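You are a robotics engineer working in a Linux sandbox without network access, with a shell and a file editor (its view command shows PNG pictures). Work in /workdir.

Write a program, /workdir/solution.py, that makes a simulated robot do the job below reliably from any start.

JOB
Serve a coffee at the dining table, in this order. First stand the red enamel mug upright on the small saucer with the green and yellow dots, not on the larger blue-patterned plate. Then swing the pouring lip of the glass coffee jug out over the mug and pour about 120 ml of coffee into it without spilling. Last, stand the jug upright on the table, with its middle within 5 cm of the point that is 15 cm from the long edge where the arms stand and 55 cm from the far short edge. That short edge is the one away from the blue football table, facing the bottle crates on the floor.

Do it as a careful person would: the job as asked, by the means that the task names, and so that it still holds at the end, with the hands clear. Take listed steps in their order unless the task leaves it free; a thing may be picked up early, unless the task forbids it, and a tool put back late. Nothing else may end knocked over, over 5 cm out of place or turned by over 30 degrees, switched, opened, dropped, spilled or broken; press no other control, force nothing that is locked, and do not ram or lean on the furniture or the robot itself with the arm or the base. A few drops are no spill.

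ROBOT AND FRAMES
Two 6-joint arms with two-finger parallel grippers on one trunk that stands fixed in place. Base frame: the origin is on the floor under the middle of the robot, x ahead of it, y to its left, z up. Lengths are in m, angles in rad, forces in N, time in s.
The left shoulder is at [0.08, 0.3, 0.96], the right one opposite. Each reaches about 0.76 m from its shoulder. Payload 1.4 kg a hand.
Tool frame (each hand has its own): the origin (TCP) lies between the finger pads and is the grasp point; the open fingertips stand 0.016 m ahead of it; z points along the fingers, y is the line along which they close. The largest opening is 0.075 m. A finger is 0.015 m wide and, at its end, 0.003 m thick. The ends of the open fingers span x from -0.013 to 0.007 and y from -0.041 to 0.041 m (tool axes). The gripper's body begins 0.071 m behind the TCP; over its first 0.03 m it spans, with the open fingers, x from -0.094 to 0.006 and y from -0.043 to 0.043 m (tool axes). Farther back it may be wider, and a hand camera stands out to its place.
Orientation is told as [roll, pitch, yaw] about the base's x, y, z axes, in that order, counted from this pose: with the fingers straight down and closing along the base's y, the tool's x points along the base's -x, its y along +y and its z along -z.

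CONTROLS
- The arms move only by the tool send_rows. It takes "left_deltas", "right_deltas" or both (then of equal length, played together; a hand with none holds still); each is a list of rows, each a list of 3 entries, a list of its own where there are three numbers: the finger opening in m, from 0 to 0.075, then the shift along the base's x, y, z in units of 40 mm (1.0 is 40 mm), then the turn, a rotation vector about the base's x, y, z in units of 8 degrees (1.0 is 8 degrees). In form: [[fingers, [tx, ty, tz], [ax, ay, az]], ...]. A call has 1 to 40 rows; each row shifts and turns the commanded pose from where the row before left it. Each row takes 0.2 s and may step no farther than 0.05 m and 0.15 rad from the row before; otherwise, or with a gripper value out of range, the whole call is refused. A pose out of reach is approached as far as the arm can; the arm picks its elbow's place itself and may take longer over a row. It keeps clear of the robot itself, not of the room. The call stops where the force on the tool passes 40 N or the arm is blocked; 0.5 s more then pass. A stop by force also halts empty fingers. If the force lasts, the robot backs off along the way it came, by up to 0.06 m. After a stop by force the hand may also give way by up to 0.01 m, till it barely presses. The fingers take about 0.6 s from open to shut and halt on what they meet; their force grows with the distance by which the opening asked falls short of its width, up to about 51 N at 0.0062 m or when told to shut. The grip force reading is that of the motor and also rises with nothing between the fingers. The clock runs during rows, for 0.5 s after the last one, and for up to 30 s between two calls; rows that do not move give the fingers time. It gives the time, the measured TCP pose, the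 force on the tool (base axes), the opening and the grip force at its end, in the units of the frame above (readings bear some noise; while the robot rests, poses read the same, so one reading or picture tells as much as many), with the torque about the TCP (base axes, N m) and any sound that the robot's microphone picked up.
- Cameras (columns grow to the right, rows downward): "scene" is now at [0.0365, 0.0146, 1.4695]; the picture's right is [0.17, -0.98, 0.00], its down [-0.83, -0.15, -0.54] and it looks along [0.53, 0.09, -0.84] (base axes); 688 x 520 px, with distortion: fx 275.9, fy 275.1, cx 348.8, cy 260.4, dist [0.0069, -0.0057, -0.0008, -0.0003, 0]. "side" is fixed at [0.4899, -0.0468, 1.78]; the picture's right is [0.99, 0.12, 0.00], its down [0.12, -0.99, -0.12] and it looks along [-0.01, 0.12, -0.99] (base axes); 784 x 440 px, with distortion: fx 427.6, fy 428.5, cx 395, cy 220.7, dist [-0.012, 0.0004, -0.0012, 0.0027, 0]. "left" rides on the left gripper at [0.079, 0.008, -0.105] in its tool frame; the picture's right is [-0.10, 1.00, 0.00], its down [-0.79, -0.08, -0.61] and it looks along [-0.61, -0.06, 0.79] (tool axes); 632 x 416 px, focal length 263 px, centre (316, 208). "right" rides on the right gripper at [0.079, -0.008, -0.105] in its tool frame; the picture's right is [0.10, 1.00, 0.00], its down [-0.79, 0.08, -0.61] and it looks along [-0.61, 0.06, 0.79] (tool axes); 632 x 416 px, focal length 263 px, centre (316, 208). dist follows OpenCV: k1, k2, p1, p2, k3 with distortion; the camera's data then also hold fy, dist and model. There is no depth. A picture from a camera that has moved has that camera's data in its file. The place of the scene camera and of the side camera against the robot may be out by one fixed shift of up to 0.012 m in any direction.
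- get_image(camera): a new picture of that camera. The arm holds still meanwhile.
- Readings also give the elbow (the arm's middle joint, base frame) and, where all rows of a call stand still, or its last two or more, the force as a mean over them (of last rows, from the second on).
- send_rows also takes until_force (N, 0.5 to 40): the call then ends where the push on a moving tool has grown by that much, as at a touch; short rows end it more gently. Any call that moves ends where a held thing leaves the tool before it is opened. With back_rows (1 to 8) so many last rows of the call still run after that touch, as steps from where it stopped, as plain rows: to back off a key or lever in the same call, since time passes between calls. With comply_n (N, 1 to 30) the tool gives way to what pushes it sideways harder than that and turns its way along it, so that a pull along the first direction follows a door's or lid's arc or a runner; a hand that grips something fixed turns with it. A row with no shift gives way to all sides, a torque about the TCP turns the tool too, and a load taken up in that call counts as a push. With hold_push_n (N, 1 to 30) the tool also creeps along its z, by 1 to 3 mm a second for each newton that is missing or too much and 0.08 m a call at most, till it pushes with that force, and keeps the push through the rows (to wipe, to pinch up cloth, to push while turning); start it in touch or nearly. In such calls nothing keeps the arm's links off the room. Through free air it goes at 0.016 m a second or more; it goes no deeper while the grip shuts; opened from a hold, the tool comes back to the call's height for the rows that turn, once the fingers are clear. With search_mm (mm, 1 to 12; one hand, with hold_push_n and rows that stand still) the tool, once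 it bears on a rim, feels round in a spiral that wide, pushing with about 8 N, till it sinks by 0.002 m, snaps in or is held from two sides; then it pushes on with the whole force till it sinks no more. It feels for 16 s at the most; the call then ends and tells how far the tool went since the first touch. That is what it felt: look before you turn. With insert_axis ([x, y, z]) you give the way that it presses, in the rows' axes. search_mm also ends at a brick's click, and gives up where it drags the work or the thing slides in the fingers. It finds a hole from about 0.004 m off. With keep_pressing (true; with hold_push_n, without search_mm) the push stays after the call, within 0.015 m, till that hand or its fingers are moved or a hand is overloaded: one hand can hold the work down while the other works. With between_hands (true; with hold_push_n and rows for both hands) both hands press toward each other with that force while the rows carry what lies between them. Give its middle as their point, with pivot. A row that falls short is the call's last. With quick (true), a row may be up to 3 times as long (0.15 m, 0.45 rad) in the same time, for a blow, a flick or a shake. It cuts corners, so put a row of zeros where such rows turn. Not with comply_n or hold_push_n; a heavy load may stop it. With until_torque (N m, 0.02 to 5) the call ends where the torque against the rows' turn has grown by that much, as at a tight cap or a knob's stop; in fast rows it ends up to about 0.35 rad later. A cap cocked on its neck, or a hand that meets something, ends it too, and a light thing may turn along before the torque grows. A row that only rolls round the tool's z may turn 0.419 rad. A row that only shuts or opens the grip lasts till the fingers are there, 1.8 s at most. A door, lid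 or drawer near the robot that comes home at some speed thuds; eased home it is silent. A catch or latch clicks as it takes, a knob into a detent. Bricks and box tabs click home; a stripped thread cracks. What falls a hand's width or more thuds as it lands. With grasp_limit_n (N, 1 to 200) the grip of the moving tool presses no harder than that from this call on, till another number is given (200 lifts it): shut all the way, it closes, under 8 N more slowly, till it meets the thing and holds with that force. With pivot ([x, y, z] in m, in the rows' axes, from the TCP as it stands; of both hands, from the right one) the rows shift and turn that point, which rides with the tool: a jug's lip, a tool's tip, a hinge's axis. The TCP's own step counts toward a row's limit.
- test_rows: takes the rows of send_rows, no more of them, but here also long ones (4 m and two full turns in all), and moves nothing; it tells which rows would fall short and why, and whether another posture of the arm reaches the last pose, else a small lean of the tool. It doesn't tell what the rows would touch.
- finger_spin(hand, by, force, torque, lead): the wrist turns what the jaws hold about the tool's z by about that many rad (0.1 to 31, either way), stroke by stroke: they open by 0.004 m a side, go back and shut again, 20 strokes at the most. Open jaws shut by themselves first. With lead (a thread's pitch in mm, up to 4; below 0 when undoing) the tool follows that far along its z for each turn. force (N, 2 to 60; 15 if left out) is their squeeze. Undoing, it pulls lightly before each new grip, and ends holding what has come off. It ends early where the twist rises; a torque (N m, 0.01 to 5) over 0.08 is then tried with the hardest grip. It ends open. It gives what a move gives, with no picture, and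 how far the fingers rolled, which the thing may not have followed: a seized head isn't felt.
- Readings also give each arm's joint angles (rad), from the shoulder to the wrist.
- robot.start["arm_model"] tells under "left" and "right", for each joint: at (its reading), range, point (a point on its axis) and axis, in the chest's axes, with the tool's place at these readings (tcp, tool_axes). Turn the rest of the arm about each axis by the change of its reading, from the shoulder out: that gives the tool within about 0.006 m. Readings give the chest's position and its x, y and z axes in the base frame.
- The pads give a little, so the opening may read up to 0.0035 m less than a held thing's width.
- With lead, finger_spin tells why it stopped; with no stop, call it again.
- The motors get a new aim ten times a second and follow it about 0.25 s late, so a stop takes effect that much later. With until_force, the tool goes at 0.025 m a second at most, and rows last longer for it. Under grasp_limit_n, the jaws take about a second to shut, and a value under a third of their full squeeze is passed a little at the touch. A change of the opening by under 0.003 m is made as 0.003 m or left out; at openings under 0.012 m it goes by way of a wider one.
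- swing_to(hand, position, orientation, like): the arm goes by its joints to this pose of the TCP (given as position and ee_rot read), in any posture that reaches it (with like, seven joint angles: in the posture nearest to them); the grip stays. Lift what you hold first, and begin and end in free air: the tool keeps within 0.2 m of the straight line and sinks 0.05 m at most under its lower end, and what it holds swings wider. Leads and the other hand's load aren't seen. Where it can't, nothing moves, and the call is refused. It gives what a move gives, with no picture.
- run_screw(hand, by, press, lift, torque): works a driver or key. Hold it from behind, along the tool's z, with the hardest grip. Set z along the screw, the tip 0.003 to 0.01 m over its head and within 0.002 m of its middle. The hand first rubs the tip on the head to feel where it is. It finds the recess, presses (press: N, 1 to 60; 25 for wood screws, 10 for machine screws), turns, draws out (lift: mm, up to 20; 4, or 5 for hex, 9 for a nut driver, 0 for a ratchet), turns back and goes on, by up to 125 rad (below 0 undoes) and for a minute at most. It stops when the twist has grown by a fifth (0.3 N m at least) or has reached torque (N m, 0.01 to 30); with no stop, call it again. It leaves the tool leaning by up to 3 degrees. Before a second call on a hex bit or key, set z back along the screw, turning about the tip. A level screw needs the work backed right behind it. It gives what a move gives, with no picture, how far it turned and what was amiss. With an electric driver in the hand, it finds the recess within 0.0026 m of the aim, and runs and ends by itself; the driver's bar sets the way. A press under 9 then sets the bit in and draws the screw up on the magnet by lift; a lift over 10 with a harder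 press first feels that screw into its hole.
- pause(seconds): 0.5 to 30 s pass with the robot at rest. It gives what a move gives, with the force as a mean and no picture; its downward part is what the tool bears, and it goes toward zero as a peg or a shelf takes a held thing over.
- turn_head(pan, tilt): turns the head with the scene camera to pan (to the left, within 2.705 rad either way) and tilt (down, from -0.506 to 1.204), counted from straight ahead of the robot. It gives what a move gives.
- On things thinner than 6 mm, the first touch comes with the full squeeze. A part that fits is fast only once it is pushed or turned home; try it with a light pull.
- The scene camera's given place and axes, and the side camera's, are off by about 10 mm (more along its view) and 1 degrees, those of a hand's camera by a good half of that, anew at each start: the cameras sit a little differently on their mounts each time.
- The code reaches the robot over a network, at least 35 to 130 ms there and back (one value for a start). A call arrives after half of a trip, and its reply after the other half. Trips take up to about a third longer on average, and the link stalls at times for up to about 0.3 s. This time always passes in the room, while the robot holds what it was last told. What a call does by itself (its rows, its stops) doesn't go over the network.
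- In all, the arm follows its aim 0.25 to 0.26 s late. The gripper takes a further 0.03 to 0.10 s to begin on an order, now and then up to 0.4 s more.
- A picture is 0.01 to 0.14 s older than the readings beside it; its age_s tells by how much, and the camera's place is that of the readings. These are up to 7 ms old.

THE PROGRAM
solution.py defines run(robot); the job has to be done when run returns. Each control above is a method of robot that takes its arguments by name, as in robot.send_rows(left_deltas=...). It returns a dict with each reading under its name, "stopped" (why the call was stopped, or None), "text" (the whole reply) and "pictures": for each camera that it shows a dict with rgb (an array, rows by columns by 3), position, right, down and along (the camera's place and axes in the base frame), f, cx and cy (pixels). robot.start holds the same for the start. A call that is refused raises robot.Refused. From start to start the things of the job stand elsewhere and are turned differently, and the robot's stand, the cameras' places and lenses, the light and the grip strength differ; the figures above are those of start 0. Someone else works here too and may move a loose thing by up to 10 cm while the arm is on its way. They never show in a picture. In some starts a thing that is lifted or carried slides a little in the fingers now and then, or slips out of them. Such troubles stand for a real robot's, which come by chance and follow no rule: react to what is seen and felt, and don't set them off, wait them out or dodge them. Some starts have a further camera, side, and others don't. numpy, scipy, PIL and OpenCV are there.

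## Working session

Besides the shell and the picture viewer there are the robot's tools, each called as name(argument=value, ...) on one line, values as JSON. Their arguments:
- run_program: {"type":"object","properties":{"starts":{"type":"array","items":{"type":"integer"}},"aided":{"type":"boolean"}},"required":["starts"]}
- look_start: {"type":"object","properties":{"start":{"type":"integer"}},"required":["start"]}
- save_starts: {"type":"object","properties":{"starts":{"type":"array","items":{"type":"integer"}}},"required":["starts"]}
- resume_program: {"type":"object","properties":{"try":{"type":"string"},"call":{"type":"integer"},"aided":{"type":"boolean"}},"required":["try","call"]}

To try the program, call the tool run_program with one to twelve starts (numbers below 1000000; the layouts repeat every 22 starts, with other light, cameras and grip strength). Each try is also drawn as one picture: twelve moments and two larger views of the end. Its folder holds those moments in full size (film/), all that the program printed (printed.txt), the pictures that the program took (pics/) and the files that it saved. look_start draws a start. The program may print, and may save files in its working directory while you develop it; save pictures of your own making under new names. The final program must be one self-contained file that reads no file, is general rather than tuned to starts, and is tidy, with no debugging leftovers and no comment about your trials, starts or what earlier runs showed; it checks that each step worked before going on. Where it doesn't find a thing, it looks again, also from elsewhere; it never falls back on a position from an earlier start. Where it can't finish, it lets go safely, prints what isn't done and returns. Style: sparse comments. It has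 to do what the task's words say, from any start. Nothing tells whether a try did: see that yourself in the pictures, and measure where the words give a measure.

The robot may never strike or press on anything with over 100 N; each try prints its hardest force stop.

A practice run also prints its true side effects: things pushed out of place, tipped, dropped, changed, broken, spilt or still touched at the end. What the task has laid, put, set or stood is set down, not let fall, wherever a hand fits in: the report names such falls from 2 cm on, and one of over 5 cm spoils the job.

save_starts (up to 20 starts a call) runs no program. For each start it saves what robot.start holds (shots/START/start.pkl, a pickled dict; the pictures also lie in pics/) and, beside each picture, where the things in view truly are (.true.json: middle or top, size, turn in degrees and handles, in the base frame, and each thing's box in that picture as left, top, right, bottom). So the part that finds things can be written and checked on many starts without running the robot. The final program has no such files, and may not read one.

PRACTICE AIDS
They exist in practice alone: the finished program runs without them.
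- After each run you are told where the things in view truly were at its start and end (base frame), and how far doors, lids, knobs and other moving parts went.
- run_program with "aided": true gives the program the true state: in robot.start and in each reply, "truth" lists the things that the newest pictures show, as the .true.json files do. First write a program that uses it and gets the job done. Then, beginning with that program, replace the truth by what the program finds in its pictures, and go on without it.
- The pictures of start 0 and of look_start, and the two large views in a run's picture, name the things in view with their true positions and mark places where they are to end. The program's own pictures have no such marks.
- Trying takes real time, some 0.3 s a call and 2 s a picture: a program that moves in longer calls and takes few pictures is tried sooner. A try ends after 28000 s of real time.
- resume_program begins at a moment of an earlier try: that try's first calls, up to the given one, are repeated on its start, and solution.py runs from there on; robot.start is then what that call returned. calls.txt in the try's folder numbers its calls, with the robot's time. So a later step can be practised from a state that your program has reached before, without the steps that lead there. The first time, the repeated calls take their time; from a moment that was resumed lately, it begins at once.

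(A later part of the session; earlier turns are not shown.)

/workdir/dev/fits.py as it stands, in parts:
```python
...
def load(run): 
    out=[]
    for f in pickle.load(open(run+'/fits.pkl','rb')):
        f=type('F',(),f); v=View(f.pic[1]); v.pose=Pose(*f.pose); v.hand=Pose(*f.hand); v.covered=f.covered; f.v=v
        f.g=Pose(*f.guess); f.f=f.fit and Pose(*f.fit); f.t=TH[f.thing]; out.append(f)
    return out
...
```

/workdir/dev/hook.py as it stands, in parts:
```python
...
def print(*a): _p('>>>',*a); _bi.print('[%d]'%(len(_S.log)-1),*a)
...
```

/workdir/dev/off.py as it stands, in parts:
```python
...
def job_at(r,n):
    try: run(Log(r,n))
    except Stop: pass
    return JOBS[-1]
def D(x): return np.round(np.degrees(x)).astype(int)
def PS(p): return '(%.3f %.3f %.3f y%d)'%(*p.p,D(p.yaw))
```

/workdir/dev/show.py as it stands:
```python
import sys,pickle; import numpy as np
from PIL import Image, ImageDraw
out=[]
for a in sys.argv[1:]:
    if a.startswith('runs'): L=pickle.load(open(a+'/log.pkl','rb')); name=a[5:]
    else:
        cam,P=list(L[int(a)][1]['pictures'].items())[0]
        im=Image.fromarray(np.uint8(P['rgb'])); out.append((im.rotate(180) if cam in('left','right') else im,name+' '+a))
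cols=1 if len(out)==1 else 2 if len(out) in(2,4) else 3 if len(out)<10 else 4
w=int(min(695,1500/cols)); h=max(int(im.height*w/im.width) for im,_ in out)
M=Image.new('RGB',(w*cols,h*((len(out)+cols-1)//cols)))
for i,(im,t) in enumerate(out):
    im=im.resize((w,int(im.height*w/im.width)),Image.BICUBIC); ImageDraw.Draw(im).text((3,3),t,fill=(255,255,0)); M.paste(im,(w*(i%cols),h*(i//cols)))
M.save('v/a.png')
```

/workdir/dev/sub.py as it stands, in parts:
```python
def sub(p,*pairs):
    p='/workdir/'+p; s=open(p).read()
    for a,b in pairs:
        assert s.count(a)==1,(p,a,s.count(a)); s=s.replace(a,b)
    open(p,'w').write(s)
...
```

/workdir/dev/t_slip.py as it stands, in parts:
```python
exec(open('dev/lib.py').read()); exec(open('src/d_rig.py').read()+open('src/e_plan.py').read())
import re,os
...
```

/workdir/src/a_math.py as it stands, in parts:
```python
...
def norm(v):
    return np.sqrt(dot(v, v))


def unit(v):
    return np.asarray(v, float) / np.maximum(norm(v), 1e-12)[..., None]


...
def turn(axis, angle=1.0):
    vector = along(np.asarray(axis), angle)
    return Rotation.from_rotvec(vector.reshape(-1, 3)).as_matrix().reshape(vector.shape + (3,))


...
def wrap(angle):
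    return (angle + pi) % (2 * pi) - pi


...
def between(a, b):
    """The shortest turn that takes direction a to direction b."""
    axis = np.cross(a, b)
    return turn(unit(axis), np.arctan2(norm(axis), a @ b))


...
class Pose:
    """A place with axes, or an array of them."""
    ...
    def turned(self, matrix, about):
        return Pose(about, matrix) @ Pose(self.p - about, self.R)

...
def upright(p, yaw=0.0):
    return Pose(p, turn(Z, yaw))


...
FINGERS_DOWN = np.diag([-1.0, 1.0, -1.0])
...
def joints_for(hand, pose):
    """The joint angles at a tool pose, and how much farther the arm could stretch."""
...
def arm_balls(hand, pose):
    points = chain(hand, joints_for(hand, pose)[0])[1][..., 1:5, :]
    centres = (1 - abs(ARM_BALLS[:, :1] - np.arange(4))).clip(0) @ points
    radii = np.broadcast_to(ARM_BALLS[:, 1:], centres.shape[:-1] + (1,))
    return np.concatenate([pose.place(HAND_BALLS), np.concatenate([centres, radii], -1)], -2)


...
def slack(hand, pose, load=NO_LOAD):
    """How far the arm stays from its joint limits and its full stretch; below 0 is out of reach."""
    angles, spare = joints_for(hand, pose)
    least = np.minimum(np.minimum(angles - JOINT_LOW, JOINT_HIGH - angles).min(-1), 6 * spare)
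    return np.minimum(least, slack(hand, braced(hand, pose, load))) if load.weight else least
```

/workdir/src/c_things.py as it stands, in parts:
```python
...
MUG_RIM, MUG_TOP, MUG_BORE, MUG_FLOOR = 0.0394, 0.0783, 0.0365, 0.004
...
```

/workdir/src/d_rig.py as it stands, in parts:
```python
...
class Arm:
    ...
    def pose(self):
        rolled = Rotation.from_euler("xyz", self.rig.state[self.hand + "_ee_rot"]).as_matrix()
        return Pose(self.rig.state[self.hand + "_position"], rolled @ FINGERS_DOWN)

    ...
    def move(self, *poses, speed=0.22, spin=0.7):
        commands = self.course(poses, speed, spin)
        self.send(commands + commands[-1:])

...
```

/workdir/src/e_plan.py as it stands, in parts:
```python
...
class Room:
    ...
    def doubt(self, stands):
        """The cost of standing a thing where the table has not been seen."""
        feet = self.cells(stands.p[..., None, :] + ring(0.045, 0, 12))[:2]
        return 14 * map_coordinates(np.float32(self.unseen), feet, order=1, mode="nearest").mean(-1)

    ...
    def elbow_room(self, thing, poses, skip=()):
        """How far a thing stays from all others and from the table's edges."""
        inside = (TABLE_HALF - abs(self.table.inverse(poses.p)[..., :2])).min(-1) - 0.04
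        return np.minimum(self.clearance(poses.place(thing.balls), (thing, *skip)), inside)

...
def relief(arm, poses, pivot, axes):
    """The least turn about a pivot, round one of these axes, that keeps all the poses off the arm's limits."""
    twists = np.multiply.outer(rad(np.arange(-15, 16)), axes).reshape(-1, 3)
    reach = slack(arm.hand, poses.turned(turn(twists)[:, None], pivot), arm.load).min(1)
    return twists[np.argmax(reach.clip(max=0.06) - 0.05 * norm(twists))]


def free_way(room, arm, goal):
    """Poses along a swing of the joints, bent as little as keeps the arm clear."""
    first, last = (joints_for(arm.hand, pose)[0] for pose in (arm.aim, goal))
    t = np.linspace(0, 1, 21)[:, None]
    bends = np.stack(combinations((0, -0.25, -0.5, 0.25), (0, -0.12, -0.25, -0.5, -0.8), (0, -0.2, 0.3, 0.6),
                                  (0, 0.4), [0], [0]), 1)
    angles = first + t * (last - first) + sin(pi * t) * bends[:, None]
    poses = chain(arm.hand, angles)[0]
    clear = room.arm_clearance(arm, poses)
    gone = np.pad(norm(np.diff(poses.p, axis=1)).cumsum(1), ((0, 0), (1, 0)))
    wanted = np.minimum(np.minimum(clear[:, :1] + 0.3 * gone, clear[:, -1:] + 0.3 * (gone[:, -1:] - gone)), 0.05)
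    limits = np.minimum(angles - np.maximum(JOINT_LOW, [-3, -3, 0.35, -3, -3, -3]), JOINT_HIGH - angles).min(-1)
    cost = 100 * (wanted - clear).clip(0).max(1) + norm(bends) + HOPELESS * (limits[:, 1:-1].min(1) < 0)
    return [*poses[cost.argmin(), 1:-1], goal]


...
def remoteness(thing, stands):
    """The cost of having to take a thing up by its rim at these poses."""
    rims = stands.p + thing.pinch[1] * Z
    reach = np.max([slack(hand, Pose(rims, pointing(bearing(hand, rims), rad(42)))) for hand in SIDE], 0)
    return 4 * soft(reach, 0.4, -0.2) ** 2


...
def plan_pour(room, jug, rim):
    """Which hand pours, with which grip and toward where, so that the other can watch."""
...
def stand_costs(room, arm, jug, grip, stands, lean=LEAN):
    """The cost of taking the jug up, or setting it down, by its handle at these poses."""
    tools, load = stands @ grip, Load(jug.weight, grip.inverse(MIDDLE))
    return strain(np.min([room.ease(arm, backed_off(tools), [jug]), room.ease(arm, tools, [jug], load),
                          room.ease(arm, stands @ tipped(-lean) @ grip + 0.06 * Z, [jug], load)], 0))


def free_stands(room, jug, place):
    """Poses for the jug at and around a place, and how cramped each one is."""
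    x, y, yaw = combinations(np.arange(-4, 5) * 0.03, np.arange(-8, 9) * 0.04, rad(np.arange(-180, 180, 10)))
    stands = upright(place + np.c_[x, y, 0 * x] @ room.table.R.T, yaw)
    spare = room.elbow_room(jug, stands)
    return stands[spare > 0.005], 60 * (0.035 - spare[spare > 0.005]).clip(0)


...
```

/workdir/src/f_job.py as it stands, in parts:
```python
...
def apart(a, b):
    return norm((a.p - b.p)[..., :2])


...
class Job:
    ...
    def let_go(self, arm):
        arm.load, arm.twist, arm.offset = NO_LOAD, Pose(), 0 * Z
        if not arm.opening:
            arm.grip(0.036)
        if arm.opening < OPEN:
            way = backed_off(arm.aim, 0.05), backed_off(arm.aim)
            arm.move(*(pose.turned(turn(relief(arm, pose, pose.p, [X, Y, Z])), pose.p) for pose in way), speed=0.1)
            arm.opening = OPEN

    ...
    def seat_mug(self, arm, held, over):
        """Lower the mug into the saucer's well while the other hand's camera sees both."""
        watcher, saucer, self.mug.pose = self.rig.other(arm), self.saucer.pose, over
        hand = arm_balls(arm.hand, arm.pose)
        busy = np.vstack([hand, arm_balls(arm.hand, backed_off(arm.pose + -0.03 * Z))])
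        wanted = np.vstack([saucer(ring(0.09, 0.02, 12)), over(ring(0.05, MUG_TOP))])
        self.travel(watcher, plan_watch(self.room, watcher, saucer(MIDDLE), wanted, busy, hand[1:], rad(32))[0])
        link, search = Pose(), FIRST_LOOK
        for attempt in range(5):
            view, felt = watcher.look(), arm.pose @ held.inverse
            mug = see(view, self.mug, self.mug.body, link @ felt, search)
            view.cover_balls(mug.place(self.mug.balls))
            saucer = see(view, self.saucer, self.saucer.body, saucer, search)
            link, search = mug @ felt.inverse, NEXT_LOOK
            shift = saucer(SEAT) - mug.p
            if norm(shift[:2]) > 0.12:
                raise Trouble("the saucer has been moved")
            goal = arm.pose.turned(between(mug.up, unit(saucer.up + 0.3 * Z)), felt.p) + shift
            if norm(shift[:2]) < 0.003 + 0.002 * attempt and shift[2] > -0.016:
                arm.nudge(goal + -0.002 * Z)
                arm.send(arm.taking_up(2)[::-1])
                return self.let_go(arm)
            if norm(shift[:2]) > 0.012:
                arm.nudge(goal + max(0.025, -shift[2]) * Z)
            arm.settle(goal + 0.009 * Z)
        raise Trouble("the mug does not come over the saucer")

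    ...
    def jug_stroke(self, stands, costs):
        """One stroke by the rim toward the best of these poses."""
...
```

View /workdir/runs/067_start86/film.png

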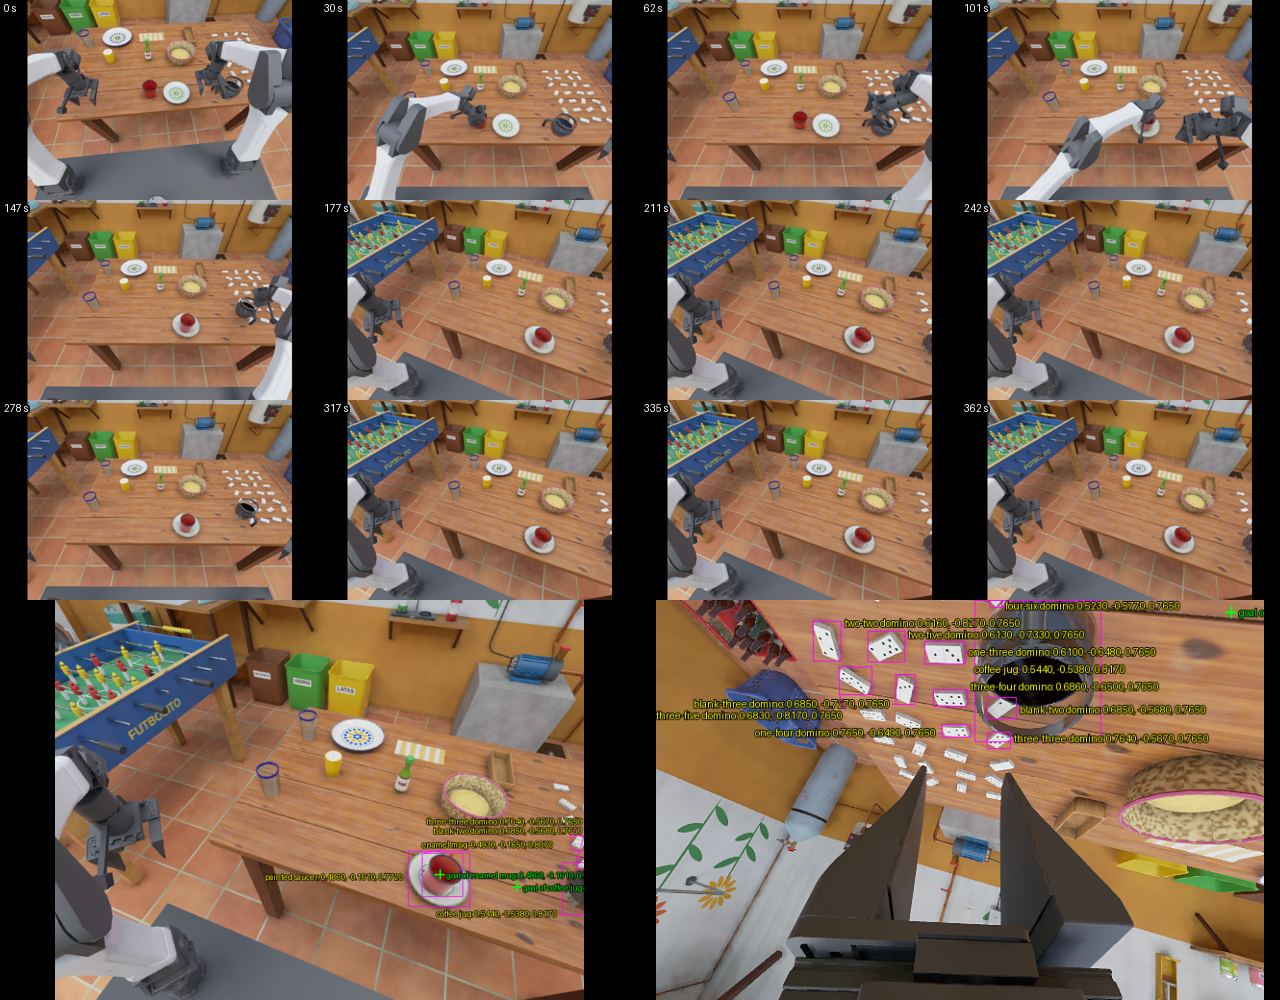

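```bash
cd /workdir && cat dev/off.py dev/t_room.py dev/t_job.py; python dev/t_room.py runs/067_start86 69
```

```text
# offline replay: job_at(run, n) runs the current sources on the log and stops before call n+1
import sys,pickle,glob,time,builtins
import os
_s=open(os.environ['OLD']+'/solution.py').read().split('import pickle as _pk')[0] if os.environ.get('OLD') else ''.join(open(f).read() for f in sorted(glob.glob('src/[a-f]_*.py')))
exec(_s)
np.set_printoptions(precision=3,suppress=True,linewidth=200)
class Stop(BaseException): pass
class Log:
    class Refused(Exception): pass
    def __init__(s,run,n): s._log=pickle.load(open(run+'/log.pkl','rb')); s._n=n; s._i=0; s.start=s._log[0][1]
    def __getattr__(s,name):
        def g(**k):
            s._i+=1
            if s._i>s._n or s._i>=len(s._log): raise Stop
            while s._log[s._i][0]=='pic' and (name!='get_image' or s._log[s._i][1]['args']!=k): s._i+=1
            kind,d=s._log[s._i]
            assert kind==('pic' if name=='get_image' else name),(s._i,kind,name)
            return {x:y for x,y in d.items() if x!='args'}
        return g
JOBS=[]
_init=Job.__init__
def _i2(s,r): _init(s,r); JOBS.append(s)
Job.__init__=_i2
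def job_at(r,n):
    try: run(Log(r,n))
    except Stop: pass
    return JOBS[-1]
def D(x): return np.round(np.degrees(x)).astype(int)
def PS(p): return '(%.3f %.3f %.3f y%d)'%(*p.p,D(p.yaw))
exec(open('dev/off.py').read())
from PIL import Image
run_,n=sys.argv[1],int(sys.argv[2])
j=job_at(run_,n)
r=j.room
h=np.logical_and.accumulate(r.solid,2).sum(2)
img=np.dstack([np.clip(h*40+(h>0)*80,0,255),r.unseen*120,r.solid[...,0]*120]).astype(np.uint8)[::-1,::-1]
L=pickle.load(open(run_+'/log.pkl','rb'))
k=max(i for i in range(n+1) if L[i][0]=='pic' and 'scene' in L[i][1]['pictures'])
v=View(L[k][1]['pictures']['scene']); v.pose=v.pose@j.rig.head_mount
rr,g,b=tones(v,j.table)
f=cv2.blur(np.hypot((g - 0.55 * rr - 0.45 * b) / 0.08, (rr - b) / 0.22), (3, 3))
a=np.vstack([cv2.resize(np.uint8(v.rgb[140:340,100:650]),None,fx=2,fy=2),cv2.resize(np.dstack([np.uint8(np.clip(f*100,0,255))]*2+[np.uint8(f>1)*255])[140:340,100:650],None,fx=2,fy=2),cv2.resize(img,(1100,700),interpolation=0)])
Image.fromarray(a).save('v/a.png')
exec(open('dev/t_plan.py').read().split("if __name__")[0]); exec(open('src/f_job.py').read())
LAY=json.load(open('dev/layouts.json'))
def D(x): return int(round(np.degrees(x)))
def PS(p): return '(%.2f %.2f %d)'%(*p.p[:2],D(p.yaw))
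for r in sorted(glob.glob('runs/006_*'))+['runs/005_start0']:
    if len(sys.argv)>1 and r.split('start')[1] not in sys.argv[1:]: continue
    rig,room,things,v=setup(r); job=Job(Fake(rig.state)); job.rig=rig; job.room=room; job.table=room.table; job.things=job.mug,job.saucer,job.jug=things; job.strokes=0
    print('==',r[14:],'mug',PS(job.mug.pose),'sau',PS(job.saucer.pose),'jug',PS(job.jug.pose))
    def shift(thing,s,onto=False):
        print('  shift',thing.name,s.arm.hand,'cost %.1f'%s.cost,'dip',D(np.arcsin(-s.grip.up[2])),'head',D(heading((thing.pose@s.grip).up)),'->',PS(s.route[-1]),s.whole,'%.1fs'%(time.time()-t0)); thing.pose=s.route[-1]
    job.shift=shift
    class Done(Exception): pass
    def take(arm,thing,grip,*a): return grip
    def carry(arm,thing,held,route,land):
        print('  carry',arm.hand,'from',PS(route[0]),'%.2f'%(route[0].p[2]-.76),'to',PS(route[-1]),'slack %.2f'%min(slack(arm.hand,p@held) for p in route),'%.1fs'%(time.time()-t0)); job.landed=route[-1]; arm.load=NO_LOAD if land else Load(8.2,held.inverse(MIDDLE))
    def pour(plan,held,ready):
        rim=job.mug.pose(MUG_TOP*Z); w,c=watch_pour(room,plan.arm,job.jug,rim,plan.grip,plan.azimuth); cam=w(rig.other(plan.arm).mount.p)-rim
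        print('  pour',plan.arm.hand,'cost %.1f'%plan.cost,'az',D(plan.azimuth),'dip',D(np.arcsin(-plan.grip.up[2])),'watch %.1f'%c,'at',D(heading(cam)),'el',D(np.arcsin(cam[2]/norm(cam))),'d %.2f'%norm(cam)); job.served=True; plan.arm.aim=ready@held
    job.take=take; job.carry=carry; job.pour=pour; job.in_hand=lambda a,h:h; job.travel=lambda *a:0; Arm.width=0.015; job.let_go=lambda a:0
    for a in rig.arms: a.gripped=1; a.move=lambda *x,**k:0
    try:
      for w in (job.place_mug,job.serve,job.place_jug):
        for _ in range(7):
            t0=time.time()
            job.landed=None; done=w()
            if job.landed: job.jug.pose=job.landed
            if done: break
    except Trouble as e: print('  TROUBLE',e)
the left arm fell short with its load
```

View /workdir/v/a.png

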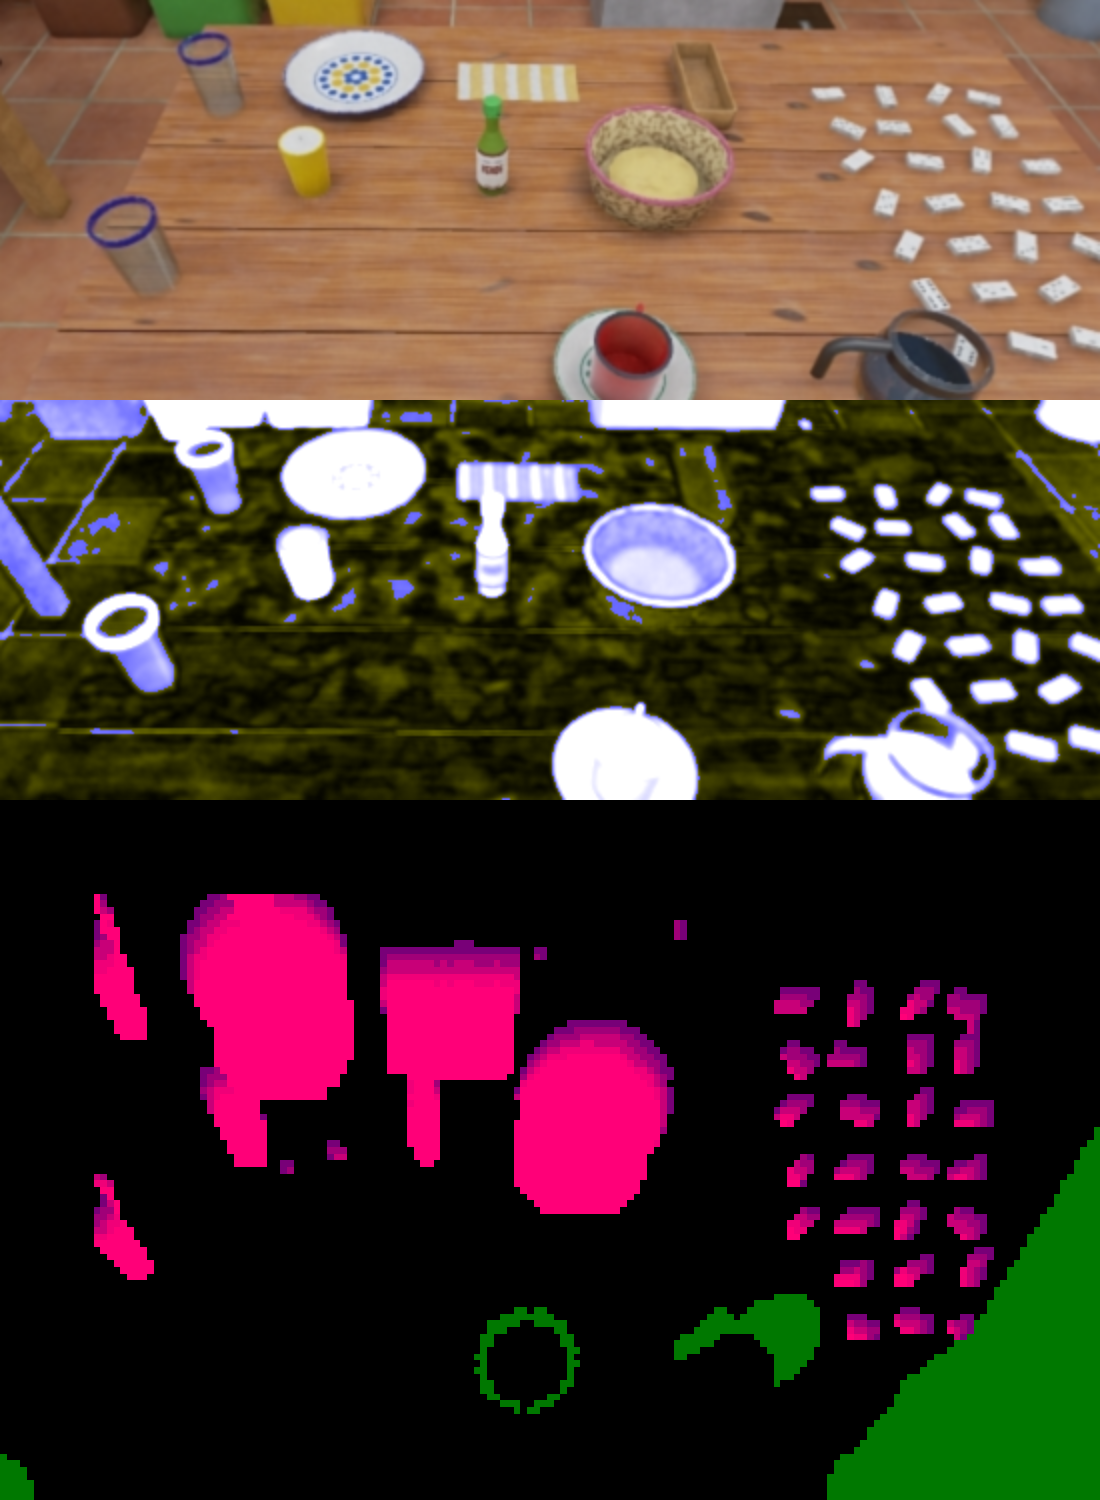

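```bash
cd /workdir && cat > dev/t_stand.py <<'EOF'
exec(open('dev/off.py').read())
run_,n=sys.argv[1],int(sys.argv[2])
j=job_at(run_,n)
room,jug,rim=j.room,j.jug,j.mug.pose(MUG_TOP*Z)
_,arm,grip,azimuth=plan_pour(room,jug,rim)
print('jug',PS(jug.pose),'az',D(azimuth))
stands,c0=free_stands(room,jug,jug.pose.p)
c1=sum(stand_costs(room, arm, jug, grip, stands @ upright(0 * Z, yaw)) for yaw in (-0.17, 0.17))
c2=room.doubt(stands); c3=remoteness(jug,stands); c4=0.7*abs(wrap(stands.yaw-azimuth))
t=wrap(stands.yaw-jug.pose.yaw); c5=0.9*abs(t)+7*apart(stands,jug.pose)
tot=c0+c1+c2+c3+c4+c5
for i in np.argsort(tot)[:25]: print(PS(stands[i]),'cramp %.1f stand %.1f doubt %.1f remote %.1f yaw %.1f move %.1f = %.1f'%(c0[i],c1[i],c2[i],c3[i],c4[i],c5[i],tot[i]))
s=j.jug_stroke(stands,c0+c1+c2+c3+c4); print(s.cost,s.whole,PS(s.route[-1]),room.doubt(s.route[-1]),room.elbow_room(jug,s.route[-1]))
EOF
python dev/t_stand.py runs/067_start86 69
```

```text
the left arm fell short with its load
jug (0.438 -0.459 0.760 y-96) az 54
(0.436 -0.699 0.760 y50) cramp 1.5 stand 0.7 doubt 4.1 remote 0.0 yaw 0.0 move 4.0 = 10.4
(0.558 -0.460 0.760 y80) cramp 0.0 stand 3.4 doubt 5.5 remote 0.0 yaw 0.3 move 3.6 = 12.8
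(0.557 -0.540 0.760 y70) cramp 1.7 stand 1.9 doubt 5.6 remote 0.0 yaw 0.2 move 3.6 = 13.0
(0.558 -0.380 0.760 y90) cramp 0.0 stand 8.9 doubt 0.1 remote 0.0 yaw 0.4 move 3.7 = 13.2
(0.436 -0.739 0.760 y50) cramp 1.4 stand 0.0 doubt 7.5 remote 0.0 yaw 0.0 move 4.3 = 13.2
(0.436 -0.739 0.760 y-30) cramp 1.4 stand 0.9 doubt 7.5 remote 0.0 yaw 1.0 move 3.0 = 13.8
(0.406 -0.699 0.760 y50) cramp 1.3 stand 2.2 doubt 6.3 remote 0.0 yaw 0.0 move 4.0 = 13.9
(0.557 -0.540 0.760 y-10) cramp 1.2 stand 3.9 doubt 5.6 remote 0.0 yaw 0.8 move 2.4 = 13.9
(0.557 -0.500 0.760 y-10) cramp 0.0 stand 5.7 doubt 5.4 remote 0.0 yaw 0.8 move 2.2 = 14.1
(0.436 -0.739 0.760 y40) cramp 1.4 stand 1.2 doubt 7.5 remote 0.0 yaw 0.2 move 4.1 = 14.4
(0.436 -0.699 0.760 y-30) cramp 1.5 stand 5.1 doubt 4.1 remote 0.0 yaw 1.0 move 2.7 = 14.5
(0.436 -0.739 0.760 y-40) cramp 1.4 stand 1.8 doubt 7.5 remote 0.0 yaw 1.1 move 2.8 = 14.7
(0.436 -0.739 0.760 y-20) cramp 1.4 stand 3.7 doubt 7.5 remote 0.0 yaw 0.9 move 3.2 = 16.7
(0.557 -0.500 0.760 y80) cramp 1.1 stand 7.0 doubt 5.4 remote 0.0 yaw 0.3 move 3.7 = 17.5
(0.406 -0.739 0.760 y-40) cramp 1.3 stand 2.5 doubt 10.0 remote 0.0 yaw 1.1 move 2.9 = 17.7
(0.406 -0.739 0.760 y50) cramp 1.3 stand 2.5 doubt 10.0 remote 0.0 yaw 0.0 move 4.3 = 18.1
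(0.406 -0.699 0.760 y-40) cramp 1.3 stand 6.7 doubt 6.3 remote 0.0 yaw 1.1 move 2.6 = 18.1
(0.406 -0.739 0.760 y40) cramp 1.3 stand 2.6 doubt 10.0 remote 0.0 yaw 0.2 move 4.1 = 18.1
(0.406 -0.779 0.760 y40) cramp 1.3 stand 0.0 doubt 14.0 remote 0.0 yaw 0.2 move 4.4 = 19.8
(0.406 -0.779 0.760 y-40) cramp 1.3 stand 0.7 doubt 14.0 remote 0.0 yaw 1.1 move 3.1 = 20.3
(0.406 -0.739 0.760 y-30) cramp 1.3 stand 5.0 doubt 10.0 remote 0.0 yaw 1.0 move 3.0 = 20.3
(0.406 -0.779 0.760 y-30) cramp 1.3 stand 0.7 doubt 14.0 remote 0.0 yaw 1.0 move 3.3 = 20.3
(0.436 -0.739 0.760 y-10) cramp 1.4 stand 8.0 doubt 7.5 remote 0.0 yaw 0.8 move 3.3 = 20.9
(0.436 -0.739 0.760 y30) cramp 1.4 stand 8.4 doubt 7.5 remote 0.0 yaw 0.3 move 3.9 = 21.5
(0.406 -0.779 0.760 y30) cramp 1.3 stand 1.8 doubt 14.0 remote 0.0 yaw 0.3 move 4.2 = 21.6
13.901965107151385 True (0.557 -0.540 0.760 y-10) 5.6100435 0.015125294402731186
```

```bash
cd /workdir && cat > dev/t_33.py <<'EOF'
exec(open('dev/off.py').read())
run_,n=sys.argv[1],int(sys.argv[2])
j=job_at(run_,n-1)
L=pickle.load(open(run_+'/log.pkl','rb'))
for a in j.rig.arms:
    print(a.hand,PS(a.pose),'up',a.pose.up,'aim',PS(a.aim),'slack',slack(a.hand,a.aim),joints_for(a.hand,a.aim))
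l,r=j.rig.arms
bl,br=arm_balls('left',l.aim),arm_balls('right',r.aim)
d=norm(bl[:,None,:3]-br[None,:,:3])-bl[:,None,3]-br[None,:,3]
print(d.min(),np.unravel_index(d.argmin(),d.shape)); print(L[n][1]['text'][-900:])
print(np.array([x[1] for x in list(L[n][1]['args'].values())[0]]).sum(0)*0.04,np.array([x[2] for x in list(L[n][1]['args'].values())[0]]).sum(0)*8)
EOF
python dev/t_33.py runs/067_start86 33; grep -l "fell short" runs/0[56]*/printed.txt
```

```text
left (0.440 -0.148 0.878 y93) up [-0.043 -0.633 -0.773] aim (0.462 0.006 0.817 y94) slack 0.48732662841070573 (array([ 0.498,  0.822,  1.378,  0.623,  0.959, -0.935]), np.float64(0.08122110473511762))
right (0.420 -0.319 0.964 y-99) up [ 0.105  0.669 -0.736] aim (0.420 -0.320 0.964 y-99) slack 0.14313734813146017 (array([-0.279,  0.385,  1.487,  1.387,  0.828, -1.744]), np.float64(0.0971368978834174))
0.27165717298317726 (np.int64(2), np.int64(0))
t: [-0.082, -0.621, -1.508]
left_contact_force: [3.4, -2.4, -0.3]
left_ft_torque: [0.09, 0.17, 0.02]
left_width: 0.0068
left_gripper_force: 59.7
left_joint angles: [0.784, 1.293, 0.0, 0.328, 1.082, 1.108, -0.648]
left_elbow: [0.2539, 0.1071, 1.0319]
left hand out of reach, approached as far as the arm can: row 4 (row 4: the arm can't take that pose from this posture; short by 0.006 m and 0.017 rad)
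right_position: [0.4204, -0.3192, 0.9645]
right_ee_rot: [0.005, -0.744, 1.408]
right_contact_force: [-4.1, 1.8, -0.7]
right_ft_torque: [-0.03, 0.01, -0.02]
right_width: 0.0751
right_gripper_force: 0.0
right_joint angles: [-0.276, 0.382, 0.0, 1.489, 1.384, 0.834, -1.73]
right_elbow: [0.1742, -0.3321, 1.2049]
left joints allow a turn about the tool's z of: [1.396, 0.0]
chest position: [0.0, 0.0001, 0.96]
chest axes: [[1.0, 0.0, 0.0], [0.0, 1.0, 0.0], [0.0, 0.0, 1.0]]
head pan, tilt: [0.0, 0.852]
[ 0.005 -0.005 -0.036] [5.592 0.043 0.167]
runs/053_start24/printed.txt
runs/055_start33/printed.txt
runs/060_start39/printed.txt
runs/065_start67/printed.txt
runs/067_start86/printed.txt
```

```bash
cd /workdir && cat > dev/t_33.py <<'EOF'
exec(open('dev/off.py').read())
run_,n=sys.argv[1],int(sys.argv[2])
L=pickle.load(open(run_+'/log.pkl','rb'))
def P(d,h): return Pose(d[h+'_position'],Rotation.from_euler('xyz',d[h+'_ee_rot']).as_matrix()@FINGERS_DOWN)
for k in (n-2,n):
    d=L[k][1]
    bl,br=arm_balls('left',P(d,'left')),arm_balls('right',P(d,'right'))
    g=norm(bl[:,None,:3]-br[None,:,:3])-bl[:,None,3]-br[None,:,3]
    print(k,g.min(),np.unravel_index(g.argmin(),g.shape),slack('left',P(d,'left')),joints_for('left',P(d,'left')))
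print(L[n][1]['args'])
EOF
python dev/t_33.py runs/067_start86 33; python dev/show.py runs/067_start86 32; grep -h -B3 "fell short" runs/053_start24/trace.txt runs/055_start33/trace.txt runs/060_start39/trace.txt | cut -c1-220
```

```text
31 0.11277263318166571 (np.int64(2), np.int64(0)) 0.05885898110334353 (array([ 0.77 ,  1.101,  0.631,  0.922,  1.065, -0.642]), np.float64(0.009809830183890589))
33 0.10472056582483798 (np.int64(2), np.int64(0)) 0.0029463989725824202 (array([ 0.783,  1.294,  0.327,  1.082,  1.109, -0.647]), np.float64(0.0004910664954304034))
{'left_deltas': [[0, [0.016536234012073936, -0.01719817582918476, -0.11263282669898289], [0.0871072442685457, 0.000588258397510857, 0.0027140046856500076]], [0, [0.03258150423521844, -0.03384342071650684, -0.22539007278676582], [0.1743850863110924, 0.0011957180415948442, 0.005347767069741975]], [0, [0.029964267745223594, -0.031168711973553198, -0.22663178024387443], [0.17499496748438598, 0.0016083752535017788, 0.005231166729727808]], [0, [0.03368425400586683, -0.03508513631130458, -0.2238251232329347], [0.17494700707101693, 0.0013607023494947254, 0.005107470999338983]], [0, [0.016813573425854267, -0.017477413353549076, -0.1119343382762844], [0.0875362904934132, 0.0006713444408847189, 0.002507014382481815]], [0, [0.0, 0.0, 0.0], [0.0, 0.0, 0.0]]]}
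[34 52s]   see saucer q0.67 [ 19 -12  16] y0 t3.1 [12 -2 46]
[35 54s] !! [('left ', 'row 5 (row 5: the arm is stretched; short by 0.007 m and 0.052 rad)')]
[38 64s] carried left w 0.0362 err [ 3 -4 -3] [0. 0. 0.] gap 6 F [4.9, -1.4, -1.3]
[38 64s] >>> the left arm fell short with its load
--
[31 40s]   see saucer q0.67 [-11  -7   0] y0 t0.9 [ 4 10 43]
[32 42s] !! [('left ', 'row 4 (row 4: the arm would meet the other arm; short by 0.009 m and 0.0 rad)')]
[35 52s] carried left w 0.0362 err [  1  -2 -10] [ 1. -0. -0.] gap 10 F [4.1, -1.5, -0.1]
[35 52s] >>> the left arm fell short with its load
--
[94 154s]   see mug q0.71 [-22  23  -8] y2 t2.7
[94 154s]   ml 114.7
[97 171s] !! [('right', 'row 24 (row 24: joint 4 at its end (1 is at the shoulder); short by 0.017 m and 0.017 rad)')]
[97 171s] >>> the right arm fell short with its load
```

```bash
cd /workdir && rm -rf old/src7 && cp -r src old/src7 && cat dev/sub.py && (python dev/t_job.py > /tmp/job_a.txt 2>&1) ; python - <<'EOF'
exec(open('dev/sub.py').read())
sub('src/e_plan.py','return 14 * map_coordinates','return 60 * map_coordinates')
EOF
python dev/t_job.py > /tmp/job_b.txt 2>&1; sed -i 's/ [0-9.]*s$//' /tmp/job_a.txt /tmp/job_b.txt; diff /tmp/job_a.txt /tmp/job_b.txt; python dev/t_stand.py runs/067_start86 69 | (head -8; tail -1)
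```

```text
def sub(p,*pairs):
    p='/workdir/'+p; s=open(p).read()
    for a,b in pairs:
        assert s.count(a)==1,(p,a,s.count(a)); s=s.replace(a,b)
    open(p,'w').write(s)
def cut(p,a,b,new):
    p='/workdir/'+p; s=open(p).read(); i=s.index(a); j=s.index(b,i+1) if b else len(s)
    open(p,'w').write(s[:i]+new+s[j:])
the left arm fell short with its load
jug (0.438 -0.459 0.760 y-96) az 54
(0.436 -0.699 0.760 y50) cramp 1.5 stand 0.7 doubt 4.1 remote 0.0 yaw 0.0 move 4.0 = 10.4
(0.558 -0.460 0.760 y80) cramp 0.0 stand 3.4 doubt 5.5 remote 0.0 yaw 0.3 move 3.6 = 12.8
(0.557 -0.540 0.760 y70) cramp 1.7 stand 1.9 doubt 5.6 remote 0.0 yaw 0.2 move 3.6 = 13.0
(0.558 -0.380 0.760 y90) cramp 0.0 stand 8.9 doubt 0.1 remote 0.0 yaw 0.4 move 3.7 = 13.2
(0.436 -0.739 0.760 y50) cramp 1.4 stand 0.0 doubt 7.5 remote 0.0 yaw 0.0 move 4.3 = 13.2
(0.436 -0.739 0.760 y-30) cramp 1.4 stand 0.9 doubt 7.5 remote 0.0 yaw 1.0 move 3.0 = 13.8Traceback (most recent call last):
  File "<stdin>", line 2, in <module>
  File "<string>", line 3, in sub
ValueError: too many values to unpack (expected 2)
```

```bash
cd /workdir && python - <<'EOF'
exec(open('dev/sub.py').read())
sub('src/e_plan.py',('return 14 * map_coordinates','return 60 * map_coordinates'))
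EOF
python dev/t_job.py > /tmp/job_b.txt 2>&1; sed -i 's/ [0-9.]*s$//' /tmp/job_b.txt; diff /tmp/job_a.txt /tmp/job_b.txt; python dev/t_stand.py runs/067_start86 69 > /tmp/o.txt; head -8 /tmp/o.txt; tail -1 /tmp/o.txt; grep -A6 "== 20" /tmp/job_b.txt
```

```text
45,47c45,46
<   shift jug right cost 7.8 dip 48 head -68 -> (0.63 -0.21 67) False
<   shift jug right cost 1.0 dip 41 head 39 -> (0.69 -0.21 60) True
<   carry right from (0.70 -0.20 60) 0.05 to (0.53 -0.06 60) slack 0.30
---
>   shift jug right cost 6.9 dip 48 head -68 -> (0.63 -0.20 40) True
>   carry right from (0.65 -0.18 40) 0.05 to (0.53 -0.06 60) slack 0.19
64,65c63,64
<   shift jug right cost 6.6 dip 41 head 76 -> (0.62 -0.06 141) False
<   carry right from (0.61 -0.04 141) 0.05 to (0.51 0.06 63) slack 0.20
---
>   shift jug right cost 7.0 dip 41 head 76 -> (0.60 -0.04 130) True
>   carry right from (0.59 -0.03 130) 0.05 to (0.51 0.06 63) slack 0.23
the left arm fell short with its load
jug (0.438 -0.459 0.760 y-96) az 54
(0.558 -0.380 0.760 y90) cramp 0.0 stand 8.9 doubt 0.3 remote 0.0 yaw 0.4 move 3.7 = 13.4
(0.436 -0.699 0.760 y50) cramp 1.5 stand 0.7 doubt 17.8 remote 0.0 yaw 0.0 move 4.0 = 24.0
(0.436 -0.699 0.760 y-30) cramp 1.5 stand 5.1 doubt 17.8 remote 0.0 yaw 1.0 move 2.7 = 28.1
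(0.558 -0.460 0.760 y80) cramp 0.0 stand 3.4 doubt 23.5 remote 0.0 yaw 0.3 move 3.6 = 30.8
(0.557 -0.540 0.760 y70) cramp 1.7 stand 1.9 doubt 24.0 remote 0.0 yaw 0.2 move 3.6 = 31.5
(0.557 -0.500 0.760 y-10) cramp 0.0 stand 5.7 doubt 23.0 remote 0.0 yaw 0.8 move 2.2 = 31.7
19.284408435856804 False (0.438 -0.443 0.760 y-131) 0.0 0.044337888707710084
== 20 mug (0.52 -0.02 0) sau (0.50 -0.18 0) jug (0.48 -0.49 -99)
  shift mug right cost 0.0 dip 50 head -12 -> (0.50 -0.18 0) True
  shift jug right cost 8.1 dip 56 head -99 -> (0.59 -0.38 71) False
  shift jug right cost 1.1 dip 48 head 16 -> (0.65 -0.42 80) True
  carry right from (0.65 -0.41 80) 0.05 to (0.48 -0.20 48) slack 0.29
  pour right cost 2.9 az 48 dip 7 watch 2.9 at 73 el 47 d 0.41
  carry right from (0.48 -0.20 48) 0.17 to (0.54 -0.37 90) slack 0.11
```

```bash
cd /workdir && python - <<'EOF'
exec(open('dev/sub.py').read())
sub('src/e_plan.py',('''def free_way(room, arm, goal):''','''def relieved(arm, pose, pivot, axes):
    return pose.turned(turn(relief(arm, pose, pivot, axes)), pivot)


def free_way(room, arm, goal):'''))
sub('src/f_job.py',('''            arm.move(*(pose.turned(turn(relief(arm, pose, pose.p, [X, Y, Z])), pose.p) for pose in way), speed=0.1)''',
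'''            arm.move(*(relieved(arm, pose, pose.p, [X, Y, Z]) for pose in way), speed=0.1)'''),
('''            goal = arm.pose.turned(between(mug.up, unit(saucer.up + 0.3 * Z)), felt.p) + shift
''','''            righted = arm.pose.turned(between(mug.up, unit(saucer.up + 0.3 * Z)), felt.p)
            goal = relieved(arm, righted + shift, felt.p + shift, [Z])
'''))
EOF
./mk dev/hook.py; cat dev/rp.sh dev/digest.py
```

```text
cd /workdir; printf '%s %s\n%s\n' "$1" "$2" "$4" > dev/replay.txt; ./mk dev/hook.py dev/replay.py $3
# per-run end state from aided logs
import sys,glob,pickle,numpy as np,re
for r in sorted(sum((glob.glob('runs/%s_*'%a) for a in sys.argv[1:]),[])):
    L=pickle.load(open(r+'/log.pkl','rb')); T={}; S0={}
    for k,d in L:
        for t in d.get('truth',[]) or []: T[t['name']]=t; S0.setdefault(t['name'],t)
    lv=lambda a:np.array([np.cos(np.radians(a)),np.sin(np.radians(a))])
    m,s,j,tb=T['enamel mug'],T['painted saucer'],T['coffee jug'],T['dining table']
    c=tb.get('top',tb.get('centre')); goal=np.array(c[:2])-0.27*lv(tb['yaw'])-0.17*lv(tb['yaw']+90)
    ax=np.array(j['centre'][:2])+0.0275*lv(j['yaw']+90)
    me=np.array(m['centre'][:2])-0.0185*lv(m['yaw'])-s['centre'][:2]
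    tr=open(r+'/trace.txt').read()
    moved=[(n,round(1000*np.linalg.norm(np.subtract(T[n]['centre'],S0[n]['centre'])))) for n in ('painted saucer',) ]
    print(r[5:],'mug',np.round(me*1000).astype(int),'t',m['tilt'],'jug box %d axis %d'%(1000*np.linalg.norm(j['centre'][:2]-goal),1000*np.linalg.norm(ax-goal)),'saucer moved',moved[0][1],re.search(r'ml \[.*',tr).group(0))
```

run_program(starts=[86], aided=true)

```text
start 86: the program ran to its end; ended at 321 s after 172 calls; force stops 0; side effects: none; picture: runs/068_start86/film.png
truly, at the start (base frame, m): enamel mug middle [0.522, -0.006, 0.799], turned -1.0 degrees; painted saucer middle [0.486, -0.161, 0.772], turned 69.0 degrees; coffee jug middle [0.467, -0.447, 0.812], turned 173.0 degrees; dining table top [0.8, -0.2, 0.76], turned 0.0 degrees; blue-rimmed glass middle [0.625, 0.42, 0.818], turned 10.0 degrees; four-six domino middle [0.523, -0.575, 0.765], turned 146.0 degrees; six-six domino middle [0.602, -0.564, 0.765], turned -169.0 degrees; blank-one domino middle [0.528, -0.656, 0.765], turned -111.0 degrees; blank-two domino middle [0.685, -0.568, 0.765], turned 143.0 degrees; citronella candle middle [0.8, 0.25, 0.802], turned 0.0 degrees; palm basket middle [0.8, -0.239, 0.796], turned 0.0 degrees; tostada middle [0.8, -0.239, 0.783], turned -180.0 degrees; tostada middle [0.8, -0.239, 0.779], turned 0.0 degrees; tostada middle [0.8, -0.239, 0.771], turned -144.0 degrees; one-three domino middle [0.61, -0.648, 0.765], turned 95.0 degrees
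truly, at the end (base frame, m): enamel mug middle [0.499, -0.16, 0.807], turned 16.0 degrees; painted saucer middle [0.486, -0.161, 0.772], turned 69.0 degrees; coffee jug middle [0.533, -0.375, 0.812], turned 5.0 degrees; dining table top [0.8, -0.2, 0.76], turned 0.0 degrees; four-six domino middle [0.523, -0.575, 0.765], turned 146.0 degrees; blank-one domino middle [0.528, -0.656, 0.765], turned -111.0 degrees
[77] the jug cannot be carried with this grip
[172] END cpu 51 ml [0, 61] 124
```

```bash
cd /workdir && grep -v "  see\|  ml" runs/068_start86/trace.txt | cut -c1-200
```

```text
[5 4s] mount left q0.94
[10 9s] mount right q0.88
[12 11s] table (0.778 -0.184 0.760 y0 t0) q0.44
[13 11s] survey mug(0.481 0.008 0.760 y0 t0) saucer(0.458 -0.146 0.760 y0 t0) jug(0.437 -0.458 0.760 y-96 t0) goal [ 0.507 -0.353] depth 52.5
[13 11s] shift mug left cost 0.0 dip 50 head -88 -> (0.458 -0.146 0.768 y0 t0) True
[29 34s] took mug left w 0.0071 off [ 3 -5 -2] [ 1. -0.  2.] offset [14  1 -7]
[30 40s] carried left w 0.0071 err [1 1 8] [-1. -1. -0.] gap 7 F [-6.5, 7.2, -2.2]
[43 67s] survey mug(0.463 -0.153 0.768 y15 t0) saucer(0.455 -0.145 0.760 y0 t0) jug(0.438 -0.459 0.760 y-99 t0) goal [ 0.507 -0.353] depth 51.0
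[43 67s] plan right cost 2.0 az 54 dip 7
[43 67s] shift jug right cost 19.5 dip 48 head -24 -> (0.438 -0.443 0.760 y-133 t0) False
[58 88s] took jug right w 0.0071 off [-2  3  3] [ 2.  0. -1.] offset [ 18 -17  -4]
[61 98s] carried right w 0.0357 err [ 0  0 -4] [0. 0. 0.] gap 4 F [1.6, -2.7, -1.2]
[63 101s] survey mug(0.464 -0.153 0.768 y15 t0) saucer(0.455 -0.145 0.760 y0 t0) jug(0.425 -0.450 0.760 y-121 t0) goal [ 0.507 -0.353] depth 52.8
[63 101s] plan right cost 2.0 az 54 dip 7
[63 101s] shift jug right cost 30.0 dip 56 head 49 -> (0.545 -0.451 0.760 y80 t0) True
[77 122s] took jug right w 0.0054 off [-3 -1 -5] [0. 0. 0.] offset [ 28 -16   1]
[77 122s] >>> the jug cannot be carried with this grip
[81 131s] survey mug(0.463 -0.153 0.768 y15 t0) saucer(0.454 -0.145 0.760 y0 t0) jug(0.425 -0.453 0.760 y-121 t0) goal [ 0.507 -0.353] depth 50.5
[81 131s] plan right cost 2.0 az 54 dip 7
[81 131s] shift jug right cost 32.3 dip 48 head -36 -> (0.445 -0.453 0.760 y159 t0) False
[95 150s] took jug right w 0.0065 off [0 2 2] [ 1. -1. -3.] offset [ 16 -10  -4]
[98 162s] carried right w 0.0364 err [-1 -2  0] [-0.  0.  0.] gap 2 F [-4.1, -0.7, -1.2]
[100 165s] survey mug(0.463 -0.153 0.768 y15 t0) saucer(0.454 -0.145 0.760 y0 t0) jug(0.431 -0.453 0.760 y168 t0) goal [ 0.507 -0.353] depth 49.9
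[100 165s] plan right cost 2.0 az 54 dip 7
[100 165s] shift jug right cost 15.1 dip 48 head -7 -> (0.551 -0.373 0.760 y90 t0) True
[114 187s] took jug right w 0.0061 off [-4 -4  3] [ 0. -0.  1.] offset [ 20 -18  -2]
[117 199s] carried right w 0.0357 err [ -1   0 -11] [1. 1. 0.] gap 11 F [4.5, 0.7, -1.0]
[119 203s] survey mug(0.463 -0.153 0.768 y15 t0) saucer(0.454 -0.145 0.760 y0 t0) jug(0.542 -0.376 0.760 y99 t0) goal [ 0.507 -0.353] depth 51.3
[119 203s] plan right cost 2.0 az 54 dip 7
[132 222s] took jug right w 0.015 off [4 1 0] [ 0. -1. -1.] offset [ 24 -20  -2]
[133 229s] carried right w 0.015 err [ 3  0 -2] [0. 0. 0.] gap 62 F [2.4, -0.8, -8.8]
[136 239s]   lip q0.47 [ -2 -20 124] tilt 22.1 guess 24.6 true [ -5 -14 123] tilt 24
[138 243s]   lip q0.58 [-9 -4 87] tilt 34.7 guess 34.9 true [-7 -1 86] tilt 37
[138 243s] dose 75.0 had 0.0 onset 50.2 rest 37.7 felt 37.4 seen 34.7 true 37 w 0.015 gap 47 az 54 slack 0.17
[140 248s]   lip q0.55 [-6 -1 92] tilt 34.4 guess 34.8 true [-3  3 91] tilt 37
[142 251s]   lip q0.54 [-4 -6 70] tilt 40.8 guess 41.6 true [-4 -5 66] tilt 44
[142 251s] dose 59.0 had 61.1 onset 57.4 rest 45.4 felt 44.7 seen 40.8 true 44 w 0.015 gap 40 az 54 slack 0.13
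[149 280s] carried right w 0.0357 err [ 1  1 -5] [ 0.  1. -0.] gap 5 F [3.0, -0.1, -2.5]
[151 286s] survey mug(0.463 -0.153 0.768 y15 t0) saucer(0.454 -0.145 0.760 y0 t0) jug(0.563 -0.342 0.760 y102 t0) goal [ 0.507 -0.353] depth 39.6
[151 286s] shift jug right cost 0.4 dip 48 head -3 -> (0.504 -0.339 0.760 y102 t0) True
[167 308s] took jug right w 0.0071 off [-4 -2  1] [ 0. -0. -1.] offset [ 22 -11  -5]
[170 318s] carried right w 0.0357 err [ 6  1 -3] [ 0. -1. -0.] gap 6 F [3.8, 1.2, 0.7]
[172 321s] survey mug(0.463 -0.153 0.768 y15 t0) saucer(0.454 -0.145 0.760 y0 t0) jug(0.505 -0.333 0.760 y96 t0) goal [ 0.507 -0.353] depth 39.0
[172 321s] >>> END cpu 51 ml [0, 61] 124
```

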